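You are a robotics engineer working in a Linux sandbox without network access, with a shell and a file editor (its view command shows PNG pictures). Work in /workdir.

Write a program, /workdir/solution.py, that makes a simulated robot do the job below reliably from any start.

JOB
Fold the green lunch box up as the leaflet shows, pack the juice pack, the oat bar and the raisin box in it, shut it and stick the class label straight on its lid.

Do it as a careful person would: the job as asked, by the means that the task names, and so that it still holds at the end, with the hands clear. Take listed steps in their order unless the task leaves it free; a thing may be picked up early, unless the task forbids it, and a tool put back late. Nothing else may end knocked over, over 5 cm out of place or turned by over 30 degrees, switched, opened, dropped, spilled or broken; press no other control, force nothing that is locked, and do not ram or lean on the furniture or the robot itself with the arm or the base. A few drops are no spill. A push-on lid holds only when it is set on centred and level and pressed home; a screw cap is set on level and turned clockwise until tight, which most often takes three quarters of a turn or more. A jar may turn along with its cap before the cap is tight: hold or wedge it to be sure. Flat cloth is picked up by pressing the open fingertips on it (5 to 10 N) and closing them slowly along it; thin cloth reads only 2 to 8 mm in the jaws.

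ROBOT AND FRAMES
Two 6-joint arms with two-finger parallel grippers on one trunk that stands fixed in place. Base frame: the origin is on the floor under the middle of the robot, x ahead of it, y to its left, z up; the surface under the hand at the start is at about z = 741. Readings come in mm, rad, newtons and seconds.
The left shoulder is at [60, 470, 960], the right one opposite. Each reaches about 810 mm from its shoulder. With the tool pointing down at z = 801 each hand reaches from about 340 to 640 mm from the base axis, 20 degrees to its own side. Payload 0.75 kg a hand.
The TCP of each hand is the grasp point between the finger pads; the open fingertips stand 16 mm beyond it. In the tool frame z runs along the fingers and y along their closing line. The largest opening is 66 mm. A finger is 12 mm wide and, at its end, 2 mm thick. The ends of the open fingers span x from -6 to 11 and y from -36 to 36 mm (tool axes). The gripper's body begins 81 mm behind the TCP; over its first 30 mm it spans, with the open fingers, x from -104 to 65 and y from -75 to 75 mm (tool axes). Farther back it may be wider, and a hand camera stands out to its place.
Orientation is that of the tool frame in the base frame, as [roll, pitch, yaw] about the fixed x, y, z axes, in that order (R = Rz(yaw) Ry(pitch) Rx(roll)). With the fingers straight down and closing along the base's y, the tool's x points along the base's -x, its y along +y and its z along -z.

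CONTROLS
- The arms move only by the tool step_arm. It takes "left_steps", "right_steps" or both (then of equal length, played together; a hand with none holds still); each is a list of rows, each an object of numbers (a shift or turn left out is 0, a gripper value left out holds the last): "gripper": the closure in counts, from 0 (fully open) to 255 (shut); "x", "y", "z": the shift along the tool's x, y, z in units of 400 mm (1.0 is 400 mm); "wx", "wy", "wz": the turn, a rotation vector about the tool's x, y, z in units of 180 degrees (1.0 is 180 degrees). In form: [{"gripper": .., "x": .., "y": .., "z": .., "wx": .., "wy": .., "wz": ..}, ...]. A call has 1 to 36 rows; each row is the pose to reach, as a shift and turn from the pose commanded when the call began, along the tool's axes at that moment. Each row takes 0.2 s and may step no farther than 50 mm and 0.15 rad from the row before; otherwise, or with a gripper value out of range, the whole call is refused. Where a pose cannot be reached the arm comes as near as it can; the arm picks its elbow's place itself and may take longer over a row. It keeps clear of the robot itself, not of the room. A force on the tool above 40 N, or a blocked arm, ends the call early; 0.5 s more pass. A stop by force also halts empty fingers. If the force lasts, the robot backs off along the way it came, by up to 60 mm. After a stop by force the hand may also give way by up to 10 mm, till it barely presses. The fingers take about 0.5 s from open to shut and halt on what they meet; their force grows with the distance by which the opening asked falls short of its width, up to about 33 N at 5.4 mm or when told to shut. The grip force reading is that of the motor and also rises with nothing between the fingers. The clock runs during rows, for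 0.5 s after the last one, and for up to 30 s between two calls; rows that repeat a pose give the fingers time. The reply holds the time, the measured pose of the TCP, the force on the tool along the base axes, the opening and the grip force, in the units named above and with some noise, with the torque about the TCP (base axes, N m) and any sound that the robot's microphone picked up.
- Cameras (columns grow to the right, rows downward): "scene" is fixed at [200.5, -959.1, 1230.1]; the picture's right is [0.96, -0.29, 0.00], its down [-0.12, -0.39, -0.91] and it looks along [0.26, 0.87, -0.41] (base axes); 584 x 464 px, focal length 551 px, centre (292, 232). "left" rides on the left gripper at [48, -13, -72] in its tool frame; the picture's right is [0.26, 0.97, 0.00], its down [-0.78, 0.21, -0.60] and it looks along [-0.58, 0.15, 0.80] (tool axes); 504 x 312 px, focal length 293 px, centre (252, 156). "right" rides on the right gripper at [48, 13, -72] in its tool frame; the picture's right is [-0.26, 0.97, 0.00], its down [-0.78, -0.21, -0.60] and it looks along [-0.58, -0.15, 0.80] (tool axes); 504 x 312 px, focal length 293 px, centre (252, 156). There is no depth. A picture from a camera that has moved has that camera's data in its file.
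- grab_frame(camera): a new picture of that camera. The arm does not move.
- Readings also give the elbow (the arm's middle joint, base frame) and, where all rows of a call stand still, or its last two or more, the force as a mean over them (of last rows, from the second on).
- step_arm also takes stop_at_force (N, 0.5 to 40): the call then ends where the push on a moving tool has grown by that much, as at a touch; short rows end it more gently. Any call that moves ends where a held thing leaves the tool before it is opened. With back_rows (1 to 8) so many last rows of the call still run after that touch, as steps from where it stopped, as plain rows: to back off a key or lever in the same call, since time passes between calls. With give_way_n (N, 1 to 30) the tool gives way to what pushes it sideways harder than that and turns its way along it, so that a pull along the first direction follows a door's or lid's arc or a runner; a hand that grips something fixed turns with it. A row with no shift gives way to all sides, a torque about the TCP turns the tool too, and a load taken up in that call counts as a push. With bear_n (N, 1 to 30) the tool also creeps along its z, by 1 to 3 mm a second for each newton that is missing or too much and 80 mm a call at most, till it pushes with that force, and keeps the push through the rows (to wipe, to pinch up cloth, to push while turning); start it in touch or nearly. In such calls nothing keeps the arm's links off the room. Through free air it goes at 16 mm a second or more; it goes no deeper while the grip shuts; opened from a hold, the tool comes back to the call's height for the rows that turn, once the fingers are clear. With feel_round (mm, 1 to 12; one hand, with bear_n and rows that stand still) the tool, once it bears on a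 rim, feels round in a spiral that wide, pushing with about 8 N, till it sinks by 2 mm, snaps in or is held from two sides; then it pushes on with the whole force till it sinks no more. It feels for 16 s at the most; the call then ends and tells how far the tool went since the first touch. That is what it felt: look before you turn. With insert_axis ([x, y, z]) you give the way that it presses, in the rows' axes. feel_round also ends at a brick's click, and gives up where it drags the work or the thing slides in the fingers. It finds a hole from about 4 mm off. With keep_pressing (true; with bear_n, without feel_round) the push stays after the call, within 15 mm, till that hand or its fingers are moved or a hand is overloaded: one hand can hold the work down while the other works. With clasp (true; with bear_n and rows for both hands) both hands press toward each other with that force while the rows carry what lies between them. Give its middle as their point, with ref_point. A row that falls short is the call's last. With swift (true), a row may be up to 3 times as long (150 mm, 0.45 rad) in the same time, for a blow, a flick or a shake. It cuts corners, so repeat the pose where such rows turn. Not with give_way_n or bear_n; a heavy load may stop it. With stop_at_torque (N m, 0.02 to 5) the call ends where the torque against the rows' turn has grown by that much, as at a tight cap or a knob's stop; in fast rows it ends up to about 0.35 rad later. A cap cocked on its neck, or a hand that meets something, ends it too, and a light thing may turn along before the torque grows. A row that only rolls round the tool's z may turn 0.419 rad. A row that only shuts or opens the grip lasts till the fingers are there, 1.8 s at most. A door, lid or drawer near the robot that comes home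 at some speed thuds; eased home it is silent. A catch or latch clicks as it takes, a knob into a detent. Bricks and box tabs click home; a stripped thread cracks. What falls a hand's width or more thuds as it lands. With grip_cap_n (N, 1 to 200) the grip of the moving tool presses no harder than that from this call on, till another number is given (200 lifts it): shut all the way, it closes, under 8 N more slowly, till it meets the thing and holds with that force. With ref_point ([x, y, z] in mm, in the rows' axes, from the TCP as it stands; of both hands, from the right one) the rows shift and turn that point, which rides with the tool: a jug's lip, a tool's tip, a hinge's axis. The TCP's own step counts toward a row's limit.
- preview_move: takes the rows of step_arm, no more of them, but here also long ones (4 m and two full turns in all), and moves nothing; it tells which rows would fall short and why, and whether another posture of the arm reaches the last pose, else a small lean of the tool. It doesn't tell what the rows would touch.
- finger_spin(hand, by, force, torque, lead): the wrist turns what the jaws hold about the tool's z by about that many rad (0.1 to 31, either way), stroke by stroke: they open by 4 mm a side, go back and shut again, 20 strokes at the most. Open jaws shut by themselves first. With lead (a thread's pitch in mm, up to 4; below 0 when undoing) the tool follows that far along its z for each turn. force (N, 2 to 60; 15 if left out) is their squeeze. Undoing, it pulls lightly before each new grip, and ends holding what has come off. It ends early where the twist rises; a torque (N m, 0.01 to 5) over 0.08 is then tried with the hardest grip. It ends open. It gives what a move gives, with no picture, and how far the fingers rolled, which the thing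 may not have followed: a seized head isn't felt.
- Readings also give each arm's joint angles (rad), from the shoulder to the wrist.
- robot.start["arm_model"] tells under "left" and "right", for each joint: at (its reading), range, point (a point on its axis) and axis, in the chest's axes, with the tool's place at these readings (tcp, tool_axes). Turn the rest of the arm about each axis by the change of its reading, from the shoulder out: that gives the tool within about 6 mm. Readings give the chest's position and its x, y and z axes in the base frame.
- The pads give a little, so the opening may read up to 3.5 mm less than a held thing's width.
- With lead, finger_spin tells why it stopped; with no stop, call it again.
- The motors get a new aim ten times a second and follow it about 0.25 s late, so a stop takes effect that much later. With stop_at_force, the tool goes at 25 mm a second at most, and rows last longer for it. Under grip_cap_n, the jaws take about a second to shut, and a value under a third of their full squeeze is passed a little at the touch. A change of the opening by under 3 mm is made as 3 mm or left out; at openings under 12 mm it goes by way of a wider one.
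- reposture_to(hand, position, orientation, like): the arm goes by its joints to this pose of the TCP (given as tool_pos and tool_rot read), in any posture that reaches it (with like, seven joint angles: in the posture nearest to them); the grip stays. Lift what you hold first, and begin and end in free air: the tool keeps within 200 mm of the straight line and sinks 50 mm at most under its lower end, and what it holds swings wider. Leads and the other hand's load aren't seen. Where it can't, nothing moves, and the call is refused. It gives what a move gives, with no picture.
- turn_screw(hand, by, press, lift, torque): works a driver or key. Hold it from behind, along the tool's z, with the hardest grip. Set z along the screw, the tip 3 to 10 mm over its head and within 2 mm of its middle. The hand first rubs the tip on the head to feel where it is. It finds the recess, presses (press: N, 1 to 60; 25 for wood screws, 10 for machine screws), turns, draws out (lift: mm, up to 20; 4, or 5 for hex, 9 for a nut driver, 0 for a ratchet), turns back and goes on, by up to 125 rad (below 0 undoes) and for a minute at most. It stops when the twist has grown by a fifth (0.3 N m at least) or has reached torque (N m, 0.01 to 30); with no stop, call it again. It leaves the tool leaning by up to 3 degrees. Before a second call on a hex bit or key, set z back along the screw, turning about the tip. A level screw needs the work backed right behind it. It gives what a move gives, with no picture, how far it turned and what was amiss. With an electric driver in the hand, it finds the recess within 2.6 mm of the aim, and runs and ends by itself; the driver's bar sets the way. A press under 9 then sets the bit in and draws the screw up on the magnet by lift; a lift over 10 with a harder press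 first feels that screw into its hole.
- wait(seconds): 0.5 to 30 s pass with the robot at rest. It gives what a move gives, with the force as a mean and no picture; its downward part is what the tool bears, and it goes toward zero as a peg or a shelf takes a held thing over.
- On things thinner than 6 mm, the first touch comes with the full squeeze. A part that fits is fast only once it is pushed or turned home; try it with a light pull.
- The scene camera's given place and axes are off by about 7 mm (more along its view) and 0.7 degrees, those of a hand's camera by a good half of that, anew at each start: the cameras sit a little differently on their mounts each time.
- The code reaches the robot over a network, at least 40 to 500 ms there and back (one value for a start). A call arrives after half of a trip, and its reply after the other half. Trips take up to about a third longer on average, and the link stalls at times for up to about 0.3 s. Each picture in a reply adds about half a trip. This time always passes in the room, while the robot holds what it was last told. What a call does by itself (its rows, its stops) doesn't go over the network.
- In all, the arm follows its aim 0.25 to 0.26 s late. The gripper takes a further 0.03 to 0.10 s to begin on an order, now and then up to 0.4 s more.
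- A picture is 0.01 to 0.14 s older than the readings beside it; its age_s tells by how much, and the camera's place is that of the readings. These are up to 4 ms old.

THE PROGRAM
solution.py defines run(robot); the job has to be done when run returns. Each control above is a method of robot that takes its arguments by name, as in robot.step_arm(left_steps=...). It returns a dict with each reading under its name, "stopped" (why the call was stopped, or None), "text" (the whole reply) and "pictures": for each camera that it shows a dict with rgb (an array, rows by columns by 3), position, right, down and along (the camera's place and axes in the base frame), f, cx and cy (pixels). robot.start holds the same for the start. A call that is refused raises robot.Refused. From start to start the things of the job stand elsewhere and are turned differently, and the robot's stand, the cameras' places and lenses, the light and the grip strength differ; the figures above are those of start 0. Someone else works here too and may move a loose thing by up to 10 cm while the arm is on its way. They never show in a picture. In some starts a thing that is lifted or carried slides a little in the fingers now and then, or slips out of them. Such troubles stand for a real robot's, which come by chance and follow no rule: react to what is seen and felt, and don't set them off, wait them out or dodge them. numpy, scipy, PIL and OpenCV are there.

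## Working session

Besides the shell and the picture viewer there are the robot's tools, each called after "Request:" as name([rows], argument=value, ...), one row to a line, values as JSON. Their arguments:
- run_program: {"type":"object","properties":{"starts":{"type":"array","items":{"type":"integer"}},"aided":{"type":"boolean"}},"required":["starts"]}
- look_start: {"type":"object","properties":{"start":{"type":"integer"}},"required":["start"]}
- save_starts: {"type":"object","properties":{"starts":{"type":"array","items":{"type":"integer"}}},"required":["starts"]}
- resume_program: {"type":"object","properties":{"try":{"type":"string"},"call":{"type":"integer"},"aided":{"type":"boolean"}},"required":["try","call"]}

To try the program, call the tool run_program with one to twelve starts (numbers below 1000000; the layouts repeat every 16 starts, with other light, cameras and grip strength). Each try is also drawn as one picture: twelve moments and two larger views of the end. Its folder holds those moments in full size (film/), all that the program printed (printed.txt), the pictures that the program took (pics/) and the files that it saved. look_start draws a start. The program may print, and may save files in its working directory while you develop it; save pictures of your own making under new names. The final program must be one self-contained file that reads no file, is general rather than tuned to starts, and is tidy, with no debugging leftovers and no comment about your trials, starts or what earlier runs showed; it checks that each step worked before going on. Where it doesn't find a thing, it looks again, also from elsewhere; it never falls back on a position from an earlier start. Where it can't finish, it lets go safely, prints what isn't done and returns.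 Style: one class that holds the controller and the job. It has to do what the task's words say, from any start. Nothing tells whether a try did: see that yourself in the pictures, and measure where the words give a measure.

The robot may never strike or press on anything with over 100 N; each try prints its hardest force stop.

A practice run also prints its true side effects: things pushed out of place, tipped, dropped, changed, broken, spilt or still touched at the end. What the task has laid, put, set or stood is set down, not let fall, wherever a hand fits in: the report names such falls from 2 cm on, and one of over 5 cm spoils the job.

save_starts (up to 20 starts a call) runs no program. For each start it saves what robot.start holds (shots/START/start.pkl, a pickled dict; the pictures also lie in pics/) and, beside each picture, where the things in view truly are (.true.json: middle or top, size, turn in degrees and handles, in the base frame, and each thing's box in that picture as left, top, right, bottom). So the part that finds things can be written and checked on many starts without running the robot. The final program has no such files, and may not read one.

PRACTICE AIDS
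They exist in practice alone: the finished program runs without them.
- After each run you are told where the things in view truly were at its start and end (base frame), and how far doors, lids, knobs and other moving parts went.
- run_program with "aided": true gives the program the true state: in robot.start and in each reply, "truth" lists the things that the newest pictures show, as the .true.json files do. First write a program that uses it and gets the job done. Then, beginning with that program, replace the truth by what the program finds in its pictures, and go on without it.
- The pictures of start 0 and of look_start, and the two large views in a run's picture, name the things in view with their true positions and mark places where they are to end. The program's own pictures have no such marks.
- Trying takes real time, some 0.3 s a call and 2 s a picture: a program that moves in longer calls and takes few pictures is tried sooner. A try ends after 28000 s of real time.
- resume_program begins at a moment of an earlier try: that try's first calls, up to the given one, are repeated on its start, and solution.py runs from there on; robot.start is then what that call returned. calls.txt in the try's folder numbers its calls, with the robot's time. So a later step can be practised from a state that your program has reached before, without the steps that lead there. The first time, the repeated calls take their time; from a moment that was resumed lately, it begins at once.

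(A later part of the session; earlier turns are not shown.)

Request:
resume_program(try="113_start2", call=92, aided=true)

```text
start 2: the program ran to its end; ended at 220 s after 29 calls; force stops 1, the hardest at 43 N; side effects: none; picture: runs/116_start2/film.png
truly, at the start (base frame, mm): green lunch box middle [318.0, 360.0, 744.0], turned -15.0 degrees; juice pack middle [600.0, 136.0, 758.0], turned 6.0 degrees; green lunch box inside top [319.0, 364.0, 746.0], turned -15.0 degrees; oat bar middle [619.0, 456.0, 751.0], turned -6.0 degrees; raisin box middle [730.0, 334.0, 752.0], turned 98.0 degrees; class label middle [176.0, 714.0, 818.0], turned -53.0 degrees; green lunch box back wall middle [340.0, 440.0, 744.0], turned to -0.0 degrees (shut 90.0, open 0.0); green lunch box lid middle [360.0, 519.0, 744.0], turned to -0.0 degrees (shut 90.0, open 0.0); green lunch box left back ear middle [224.0, 469.0, 744.0], turned to 0.0 degrees (shut 90.0, open 0.0); green lunch box left lid wing middle [256.0, 547.0, 744.0], turned to 0.0 degrees (shut 90.0, open 0.0); green lunch box left outer wall middle [195.0, 392.0, 744.0], turned to -0.0 degrees (shut 90.0, open 0.0); green lunch box tuck flap middle [380.0, 594.0, 744.0], turned to -0.0 degrees (shut 90.0, open 0.0); green lunch box right back ear middle [454.0, 409.0, 744.0], turned to 0.0 degrees (shut 90.0, open 0.0); green lunch box right lid wing middle [465.0, 492.0, 744.0], turned to 0.0 degrees (shut 90.0, open 0.0); green lunch box left wall top middle [164.0, 400.0, 744.0], turned to 0.0 degrees (shut 90.0, open 0.0); green lunch box front wall middle [297.0, 280.0, 744.0], turned to 0.0 degrees (shut 90.0, open 0.0)
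truly, at the end (base frame, mm): green lunch box middle [329.0, 461.0, 745.0], turned -9.0 degrees; juice pack middle [600.0, 136.0, 758.0], turned 6.0 degrees; green lunch box inside top [330.0, 465.0, 746.0], turned -9.0 degrees; oat bar middle [619.0, 456.0, 751.0], turned -6.0 degrees; raisin box middle [730.0, 334.0, 752.0], turned 98.0 degrees; class label middle [176.0, 714.0, 818.0], turned -53.0 degrees; green lunch box front wall middle [318.0, 393.0, 769.0], turned to 58.2 degrees (shut 90.0, open 0.0); green lunch box right front ear middle [434.0, 385.0, 775.0], turned to 31.5 degrees (shut 90.0, open 0.0); green lunch box right outer wall middle [455.0, 440.0, 745.0], turned to 0.2 degrees (shut 90.0, open 0.0); green lunch box back wall middle [343.0, 543.0, 744.0], turned to 0.1 degrees (shut 90.0, open 0.0); green lunch box right back ear middle [460.0, 522.0, 744.0], turned to 0.2 degrees (shut 90.0, open 0.0); green lunch box right wall top middle [487.0, 435.0, 745.0], turned to 0.3 degrees (shut 90.0, open 0.0); green lunch box left front ear middle [201.0, 409.0, 766.0], turned to -11.6 degrees (shut 90.0, open 0.0); green lunch box right inner wall middle [519.0, 430.0, 745.0], turned to 1.3 degrees (shut 90.0, open 0.0); green lunch box left outer wall middle [204.0, 482.0, 745.0], turned to 0.3 degrees (shut 90.0, open 0.0); green lunch box left back ear middle [226.0, 561.0, 745.0], turned to 1.1 degrees (shut 90.0, open 0.0)
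truly, parts that move: green lunch box back wall turns from 90 (shut) to 0 (open) degrees: -0 at the start, -0 to 1.8 on the way, 0.1 at the end; green lunch box lid turns from 90 (shut) to 0 (open) degrees: -0 at the start, -0.1 to 0.2 on the way, 0.1 at the end; green lunch box left back ear turns from 90 (shut) to 0 (open) degrees: 0 at the start, 0 to 2.6 on the way, 1.1 at the end; green lunch box left lid wing turns from 90 (shut) to 0 (open) degrees: 0 at the start, 0 to 2 on the way, 2 at the end; green lunch box left outer wall turns from 90 (shut) to 0 (open) degrees: -0 at the start, -0 to 2.8 on the way, 0.3 at the end; green lunch box tuck flap turns from 90 (shut) to 0 (open) degrees: -0 at the start, -0 to -0 on the way, -0 at the end; green lunch box right back ear turns from 90 (shut) to 0 (open) degrees: 0 at the start, 0 to 0.3 on the way, 0.2 at the end; green lunch box right lid wing turns from 90 (shut) to 0 (open) degrees: 0 at the start, 0 to 0.1 on the way, 0.1 at the end
```

```bash
cd /workdir/dev; ./o.sh
```

```text
# 116_start2
DO 92 t194 fold front l 147 38 35 0 1 @319 430 -8 r262/1
  mv 97 err [1.1 0.3 1.2] F [ 1. -2.  1.] w 30/30.4 0 p0 [ 2 -2 -1  0  1  0] ++++--
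  > 98 t197 w30.4 p0 box -6 2 0 0 fr=18 rfe=34
  mv 99 err [1.4 0.8 2.4] F [ 6. -6. -6.] w 0/2.4 33 p0 [ 2 -4  0  4  4  1] +-++++
  > 100 t199 w2.4 p0 box -6 5 0 2 fr=32
  mv 101 err [ 1.3 -2.   0.5] F [ 8. -6. -7.] w 0/4.0 33 p0 [ -7   1  -2   7   1 -27] +-+--+
  > 102 t201 w4.0 p0 box -7 8 2 2 fr=40
  mv 103 err [  1.2 -10.9   0.3] F [  8. -10.  -8.] w 0/7.6 33 p0 [-29  -1  -2   1 -12 -44] +-+--+
  > 104 t203 w7.6 p0 box -6 8 2 3 fr=46 ba=2 lfe=-10 lbe=2 lo=2 lw=2
  mv 105 err [  3.4 -16.7   2.2] F [ 10. -14.  -8.] w 0/9.6 33 p0 [-47  -2  -8  -6 -12 -44] +-+--+
  > 106 t205 w9.6 p0 box -5 8 2 2 fr=57 lfe=-13
  mv 107 err [8.  1.5 4.8] F [ 4.  1. 15.] w 0/3.6 33 p0 [  0 -12  -8   1 -10   9] +++-++
  > 108 t206 w3.6 p0 box 1 12 -1 0 fr=95 ba=0 lfe=-30 lo=0
  mv 109 err [ 7.2 -6.2 11.9] F [-9. -4. 31.] w 0/6.8 33 p0 [-16 -32  -4 -17  13  12] ++--++
  > 110 t208 w6.8 p0 box 2 12 -1 1 fr=102 ro=-6 rt=5
  ! 111 stopped in row 3 (left hand): the force on the tool passed its limit at 43 N (the readings are from after the 
  mv 111 err [ 10.  -11.6  22. ] F [2. 3. 6.] w 0/7.2 33 p0 [0 0 0 0 0 0] ++--++
  > 112 t210 w7.2 p0 box 6 10 0 3 fr=111 lfe=-13 lo=3 ro=-12 rt=8 ri=2
  mv 113 err [-0.3 -1.6 -0.3] F [-2. -1. -1.] w 27/26.8 0 p0 [-7 -1  2  0 -4 -7] ++--++
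  > 114 t212 w26.8 p0 box 5 32 -1 0 fr=58 lo=0 rfe=32 ro=0 rt=0
  mv 115 err [-0.7 -3.3  2.7] F [-1. -0. -6.] w 27/26.8 0 p0 [-10 -15   9  -2  -5  -8] +--++-
  mv 117 err [-0.8 -3.3  3. ] F [ 0. -0. -6.] w 27/26.8 0 p0 [-11 -18   7   2  -4 -13] +--++-
  = 121 t218 w26.8 p0 box -7 0 1 0
== MARK end 121 t 218.3 cpu 2
```

```bash
cd /workdir/dev; cat pv.py; python3 pv.py 116 2 1.3 106 108 110 112
```

```text
# pv.py run cols scale n... : logged pictures by call number -> /tmp/m.png ; optional crop x0,y0,x1,y1 in CROP
import sys,glob,os,cv2,numpy as np
d=min(glob.glob(f'/workdir/runs/{sys.argv[1]}*'),key=len); cols=int(sys.argv[2]); k=float(sys.argv[3])
F=sorted(glob.glob(d+'/pics/*.png'),key=lambda f:int(f.split('/')[-1].split('_')[0])); K=[int(l.split()[0]) for l in open(d+'/calls.txt') if 'grab_frame' in l]
ims=[]
for n in map(int,sys.argv[4:]):
    n=min(K[-len(F):],key=lambda m:abs(m-n)); im=cv2.imread(F[K.index(n)-len(K)])
    if os.environ.get('CROP') and im.shape[0]>400: x0,y0,x1,y1=map(int,os.environ['CROP'].split(',')); im=im[y0:y1,x0:x1]
    im=cv2.resize(im,None,fx=k,fy=k,interpolation=cv2.INTER_CUBIC if k>1 else cv2.INTER_AREA); cv2.putText(im,str(n),(2,12),0,.45,(0,255,255),1); ims.append(im)
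h=max(i.shape[0] for i in ims);w=max(i.shape[1] for i in ims)
W=np.zeros((h*((len(ims)+cols-1)//cols),w*min(cols,len(ims)),3),np.uint8)
for k,i in enumerate(ims): W[h*(k//cols):][:i.shape[0],w*(k%cols):][:,:i.shape[1]]=i
cv2.imwrite('/tmp/m.png',W)
```

```bash
cd /workdir/dev; CROP=110,80,290,220 python3 pv.py 116 2 3 106 108 110 112
```

```text
(no output)
```

View /tmp/m.png

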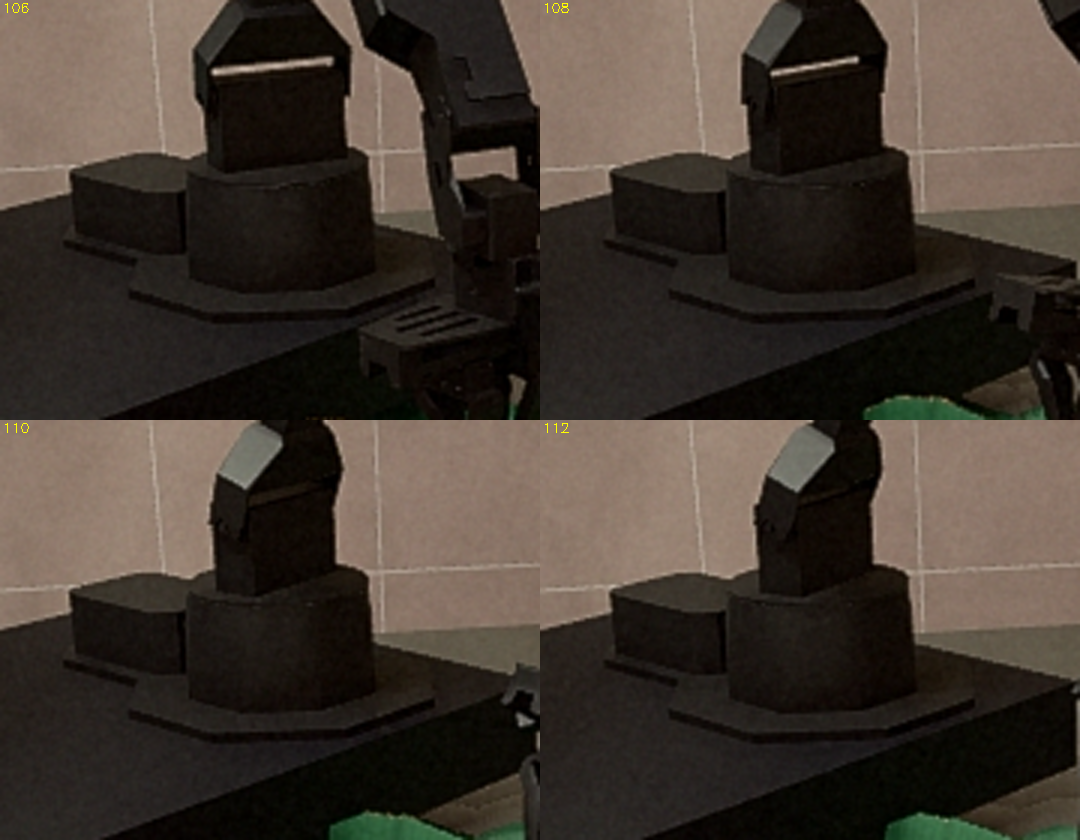

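```bash
cd /workdir/dev; CROP=200,140,400,280 python3 pv.py 116 2 2.6 106 108 110 112
```

```text
(no output)
```

View /tmp/m.png

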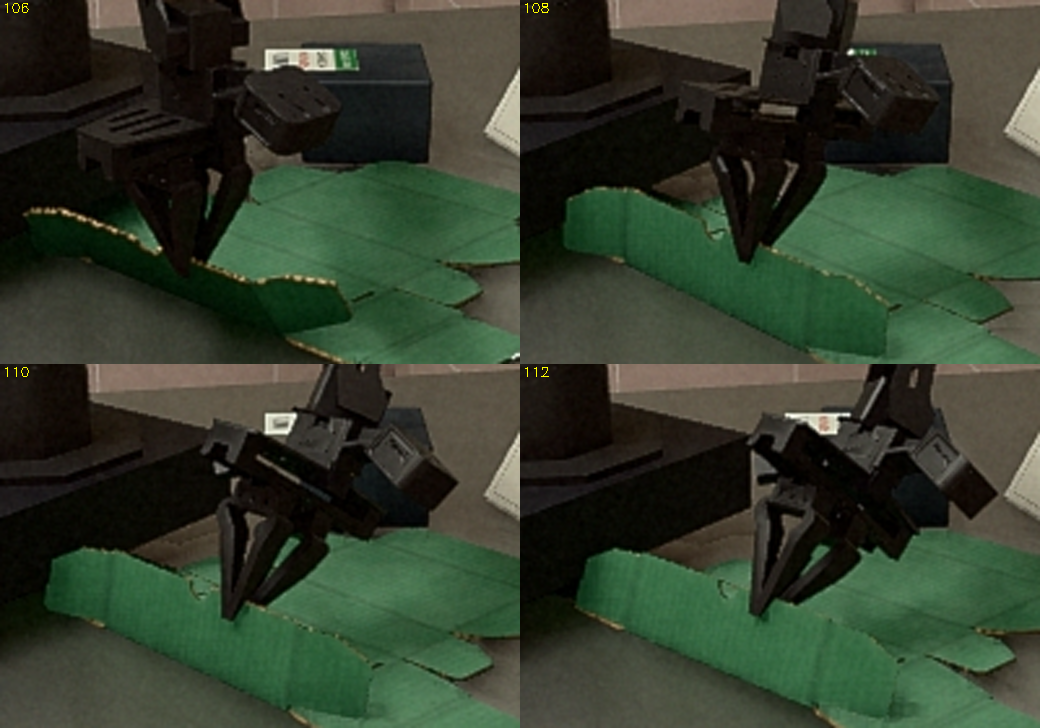

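```bash
cd /workdir/dev; cat > _e.py <<'E'
from ed import *
put('60','''
    def raising_front(self):
        """An ear that is bent inward props the wall up till the wall leans far enough to flatten it, so the hand rises meanwhile."""
        def plan(peak, start, x, lean, flip):
            prop = 31 * sin(max(self.angle('left front ear'), self.angle('right front ear'), 0))
            ways = self.there_and_back(lambda angle, height: shift(height * Z) @ self.pose_of('front', {'front': angle}),
                                       [(max(self.angle('front'), start), 0), (95, 0), (128, prop), (peak, 0)], [(88, 0)])
            return self.grip_legs('front', (x, -112.7), lean - 90, flip, *ways)

        return self.bending('front', plan, choices(peak=(147, 140), start=(38, 62), x=(35, -35), lean=(0, 25, -25), flip=(1, -1)), push=20,
                            swept=self.sweep(self.carried_by('front'), [{'front': angle} for angle in range(40, 140, 15)]))
''')
rep('''            self.move(legs['lead'][:1], push=10, dwell=1)
            self.move(legs['lead'], stride=15, push=10)
            self.move(legs['leave'])''','''            height = 0
            for pose, opening in legs['lead'][:1] + legs['lead']:
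                self.move([(shift(height * Z) @ pose, opening)], stride=15, push=11)
                height = np.clip(self.held_up((pose, opening)), -8, 12)
            self.move(legs['leave'])''')
E
python3 _e.py;  python3 build.py 113_start2 s92 <<'E'
def test(j):
    j.verbose=1
    j.perform(j.T(j.raising_front(),chunk=4))
E
```

```text
resume 113_start2 92
```

Request:
resume_program(try="113_start2", call=92, aided=true)

```text
start 2: the program ran to its end; ended at 236 s after 40 calls; force stops 0; side effects: none; picture: runs/117_start2/film.png
truly, at the start (base frame, mm): green lunch box middle [318.0, 360.0, 744.0], turned -15.0 degrees; juice pack middle [600.0, 136.0, 758.0], turned 6.0 degrees; green lunch box inside top [319.0, 364.0, 746.0], turned -15.0 degrees; oat bar middle [619.0, 456.0, 751.0], turned -6.0 degrees; raisin box middle [730.0, 334.0, 752.0], turned 98.0 degrees; class label middle [176.0, 714.0, 818.0], turned -53.0 degrees; green lunch box back wall middle [340.0, 440.0, 744.0], turned to -0.0 degrees (shut 90.0, open 0.0); green lunch box lid middle [360.0, 519.0, 744.0], turned to -0.0 degrees (shut 90.0, open 0.0); green lunch box left back ear middle [224.0, 469.0, 744.0], turned to 0.0 degrees (shut 90.0, open 0.0); green lunch box left lid wing middle [256.0, 547.0, 744.0], turned to 0.0 degrees (shut 90.0, open 0.0); green lunch box left outer wall middle [195.0, 392.0, 744.0], turned to -0.0 degrees (shut 90.0, open 0.0); green lunch box tuck flap middle [380.0, 594.0, 744.0], turned to -0.0 degrees (shut 90.0, open 0.0); green lunch box right back ear middle [454.0, 409.0, 744.0], turned to 0.0 degrees (shut 90.0, open 0.0); green lunch box right lid wing middle [465.0, 492.0, 744.0], turned to 0.0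 degrees (shut 90.0, open 0.0); green lunch box left wall top middle [164.0, 400.0, 744.0], turned to 0.0 degrees (shut 90.0, open 0.0); green lunch box front wall middle [297.0, 280.0, 744.0], turned to 0.0 degrees (shut 90.0, open 0.0)
truly, at the end (base frame, mm): green lunch box middle [326.0, 434.0, 744.0], turned -10.0 degrees; juice pack middle [600.0, 136.0, 758.0], turned 6.0 degrees; green lunch box inside top [327.0, 438.0, 746.0], turned -10.0 degrees; oat bar middle [619.0, 456.0, 751.0], turned -6.0 degrees; raisin box middle [730.0, 334.0, 752.0], turned 98.0 degrees; class label middle [176.0, 714.0, 818.0], turned -53.0 degrees; green lunch box front wall middle [317.0, 380.0, 773.0], turned to 89.1 degrees (shut 90.0, open 0.0); green lunch box right front ear middle [432.0, 355.0, 772.0], turned to -12.8 degrees (shut 90.0, open 0.0); green lunch box right outer wall middle [452.0, 412.0, 744.0], turned to 0.3 degrees (shut 90.0, open 0.0); green lunch box left front ear middle [200.0, 391.0, 772.0], turned to -21.5 degrees (shut 90.0, open 0.0); green lunch box right wall top middle [484.0, 406.0, 745.0], turned to 1.3 degrees (shut 90.0, open 0.0); green lunch box back wall middle [340.0, 516.0, 744.0], turned to -0.0 degrees (shut 90.0, open 0.0); green lunch box left outer wall middle [200.0, 456.0, 744.0], turned to 0.3 degrees (shut 90.0, open 0.0); green lunch box right back ear middle [457.0, 494.0, 744.0], turned to 0.6 degrees (shut 90.0, open 0.0); green lunch box right inner wall middle [515.0, 401.0, 746.0], turned to 1.3 degrees (shut 90.0, open 0.0); green lunch box left back ear middle [223.0, 534.0, 745.0], turned to 1.3 degrees (shut 90.0, open 0.0)
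truly, parts that move: green lunch box back wall turns from 90 (shut) to 0 (open) degrees: -0 at the start, -0 to 1.7 on the way, -0 at the end; green lunch box lid turns from 90 (shut) to 0 (open) degrees: -0 at the start, -0.1 to 0.1 on the way, 0 at the end; green lunch box left back ear turns from 90 (shut) to 0 (open) degrees: 0 at the start, 0 to 3.3 on the way, 1.3 at the end; green lunch box left lid wing turns from 90 (shut) to 0 (open) degrees: 0 at the start, 0 to 1.6 on the way, 1.6 at the end; green lunch box left outer wall turns from 90 (shut) to 0 (open) degrees: -0 at the start, -0 to 3.6 on the way, 0.3 at the end; green lunch box tuck flap turns from 90 (shut) to 0 (open) degrees: -0 at the start, -0 to -0 on the way, -0 at the end; green lunch box right back ear turns from 90 (shut) to 0 (open) degrees: 0 at the start, 0 to 0.6 on the way, 0.6 at the end; green lunch box right lid wing turns from 90 (shut) to 0 (open) degrees: 0 at the start, 0 to 0.1 on the way, 0.1 at the end
```

```bash
cd /workdir/dev; ./o.sh
```

```text
# 117_start2
DO 92 t194 fold front l 147 38 35 0 1 @319 430 -8 r262/1
  mv 97 err [0.8 0.4 0.2] F [ 1. -2.  1.] w 30/30.4 0 p0
  > 98 t197 w30.4 p0 box -6 2 0 0 fr=18 rfe=34
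  mv 99 err [0.4 0.7 1.8] F [ 6. -6. -6.] w 0/2.4 33 p0
  > 100 t200 w2.4 p0 box -6 5 0 1 fr=32
  mv 101 err [ 1.4 -4.6  0.1] F [ 8. -8. -7.] w 0/5.2 33 p0
  > 102 t202 w5.2 p0 box -6 8 2 2 fr=42 ba=2
  mv 103 err [  2.5 -15.3   1. ] F [  9. -13.  -7.] w 0/8.8 33 p0
  > 104 t203 w8.8 p0 box -5 8 2 2 fr=53 lfe=-12 lbe=2 lo=2 lw=2
  mv 105 err [4.7 2.4 2. ] F [4. 0. 4.] w 0/3.2 33 p0
  > 106 t205 w3.2 p0 box -1 10 -1 1 fr=97 lfe=-37 ro=-2
  mv 107 err [ 3.  -0.3  1.9] F [-2. -2.  4.] w 0/4.0 33 p0
  > 108 t207 w4.0 p0 box -1 11 0 3 fr=115 lfe=-35 rfe=25 ro=-11 rt=2 ri=2
  mv 109 err [3.7 2.4 6.8] F [-5.  2. 18.] w 0/2.8 33 p0
  > 110 t209 w2.8 p0 box -3 5 1 0 fr=142 ba=0 rfe=-6 ro=0
  mv 111 err [3.9 4.3 3.8] F [-3.  2. 18.] w 0/2.4 34 p5
  > 112 t210 w2.4 p5 box -3 5 1 0 fr=146 rfe=-19
  mv 113 err [3.9 5.4 2. ] F [-2.  3. 19.] w 0/2.4 33 p10
  > 114 t212 w2.4 p10 box -3 5 1 0 fr=148 lfe=-33 rfe=-26
  mv 115 err [3.9 6.1 1.1] F [ 1.  4. 20.] w 0/2.4 33 p15
  > 116 t213 w2.4 p15 box -3 5 1 0 rfe=-30
  mv 117 err [ 3.6  6.3 -0. ] F [-0.  3. 24.] w 0/2.4 33 p20
  > 118 t214 w2.4 p20 box -3 5 1 0 fr=150 rfe=-34
  mv 120 err [5.5 2.6 3.3] F [ 9.  4. -3.] w 0/2.4 33 p0
  > 121 t225 w2.4 p0 box -1 4 0 0 fr=129 lfe=-31 rfe=-13
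  mv 122 err [7.7 2.4 4.1] F [10.  1. -1.] w 0/2.4 33 p0
  > 123 t227 w2.4 p0 box 2 5 -2 0 fr=105
  mv 124 err [-1.8  0.1 -1. ] F [-6.  2.  1.] w 12/12.4 0 p0
  > 125 t230 w12.4 p0 box 6 5 -2 0 fr=89 lfe=-22 lo=0
  mv 126 err [-1.7  0.3 -1. ] F [-1.  0. -1.] w 24/23.6 0 p0
  mv 128 err [-0.5  0.3 -1. ] F [-0.  1. -5.] w 66/66.0 0 p0
  = 132 t234 w66.0 p0 box -6 2 0 0
== MARK end 132 t 233.9 cpu 3
```

```bash
cd /workdir/dev; python3 ed.py project camera_pose | head -30; cat > /tmp/pl.py <<'E'
exec(open('/workdir/dev/core.py').read())
R=Replay('115_start7'); k=30; vs=R.load(k); j=R.j; j.state=R.o['after']; v=[v for v in vs if v.camera=='scene'][0]
K=2.6
im=cv2.resize(np.uint8(255*np.clip(v.rgb/255,0,1)**.5)[...,::-1],None,fx=K,fy=K,interpolation=cv2.INTER_CUBIC)
for z,c in ((836,(0,0,255)),(790,(0,255,255)),(770,(0,255,0)),(750,(255,0,0))):
    P=np.array([(172,y,z) for y in range(-592,593,37)],float); u=j.project(v,j.state,P); u=u[0] if isinstance(u,tuple) else u
    for a in u: cv2.circle(im,tuple(map(int,np.round((a[:2]+.5)*K-.5))),1,c,-1)
cv2.imwrite('/tmp/m.png',im[400:1200,200:900]); print(j.state[:3])
E
python3 /tmp/pl.py
```

```text
    def project(self, view, points, state=None):
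        pose, focal = self.eye(view, state)
        local = (points - pose[:3, 3]) @ pose[:3, :3]
        return view.centre + focal * local[..., :2] / np.maximum(local[..., 2:], 1.0)
Traceback (most recent call last):
  File "/tmp/pl.py", line 6, in <module>
    P=np.array([(172,y,z) for y in range(-592,593,37)],float); u=j.project(v,j.state,P); u=u[0] if isinstance(u,tuple) else u
                                                                 ~~~~~~~~~^^^^^^^^^^^^^
  File "/tmp/core_all.py", line 603, in project
    pose, focal = self.eye(view, state)
                  ~~~~~~~~^^^^^^^^^^^^^
  File "/tmp/core_all.py", line 596, in eye
    mount = errors[6:12] + view.jitter
            ~~~~~~~~~~~~~^~~~~~~~~~~~~
ValueError: operands could not be broadcast together with shapes (0,3) (6,) 
```

```bash
cd /workdir/dev; sed -i 's/j.project(v,j.state,P)/j.project(v,P)/' /tmp/pl.py; python3 /tmp/pl.py
```

```text
[422.56   9.46 736.95]
```

View /tmp/m.png

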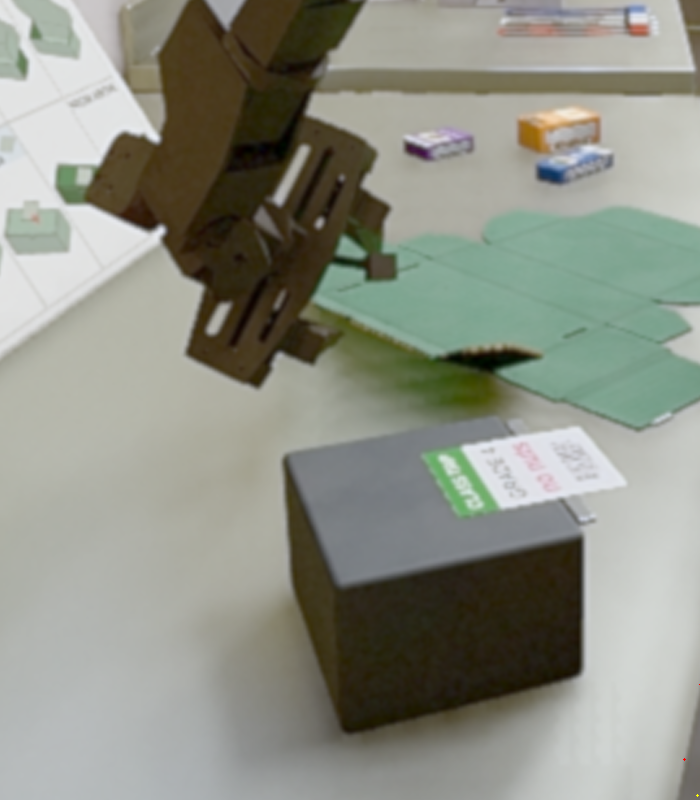

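```bash
cd /workdir/dev; sed -i "s/Replay('115_start7'); k=30/Replay('113_start2'); k=8/; s/im\[400:1200,200:900\]/im[400:1000,0:800]/" /tmp/pl.py; python3 /tmp/pl.py
```

```text
Traceback (most recent call last):
  File "/tmp/pl.py", line 2, in <module>
    R=Replay('113_start2'); k=8; vs=R.load(k); j=R.j; j.state=R.o['after']; v=[v for v in vs if v.camera=='scene'][0]
                                                                              ~~~~~~~~~~~~~~~~~~~~~~~~~~~~~~~~~~~~^^^
IndexError: list index out of range
```

```bash
cd /workdir/dev; sed -i "s/k=8/k=16/" /tmp/pl.py; python3 /tmp/pl.py
```

```text
[325.31 384.04 742.  ]
```

View /tmp/m.png

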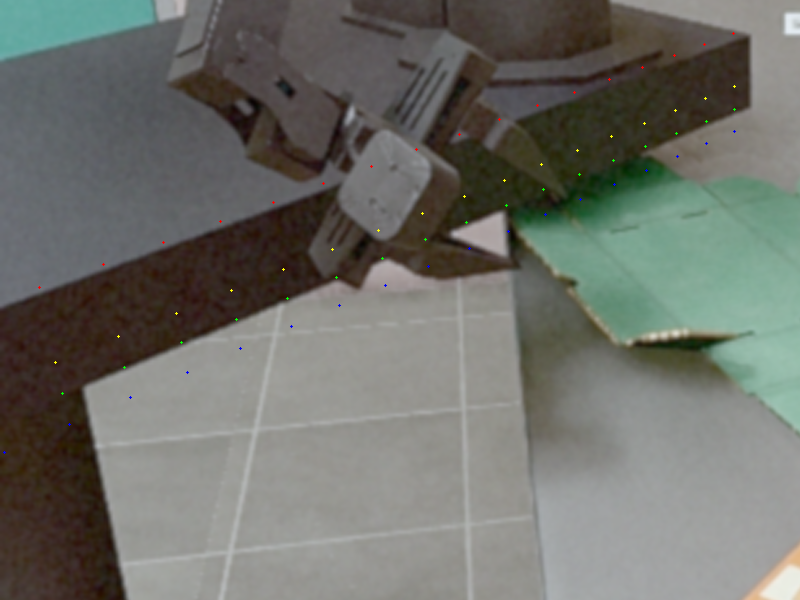

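```bash
cd /workdir/dev; cat > _e.py <<'E'
from ed import *
rep('corners((-100, 172), (-592, 592), (790, 836))','corners((-100, 180), (-592, 592), (775, 836))')
E
python3 _e.py; cat > std.py <<'E'
def test(j): j.watch=('lock','shut'); j.run()
E
python3 build.py < std.py; sed -i 's/-P2/-P1/' mall.sh; time ./mall.sh 2 5 8 10
```

```text
2:35/5/1 5:34/6/0 8:37/6/0 10:34/6/0 
real	3m34.635s
user	3m30.654s
sys	0m1.984s
```

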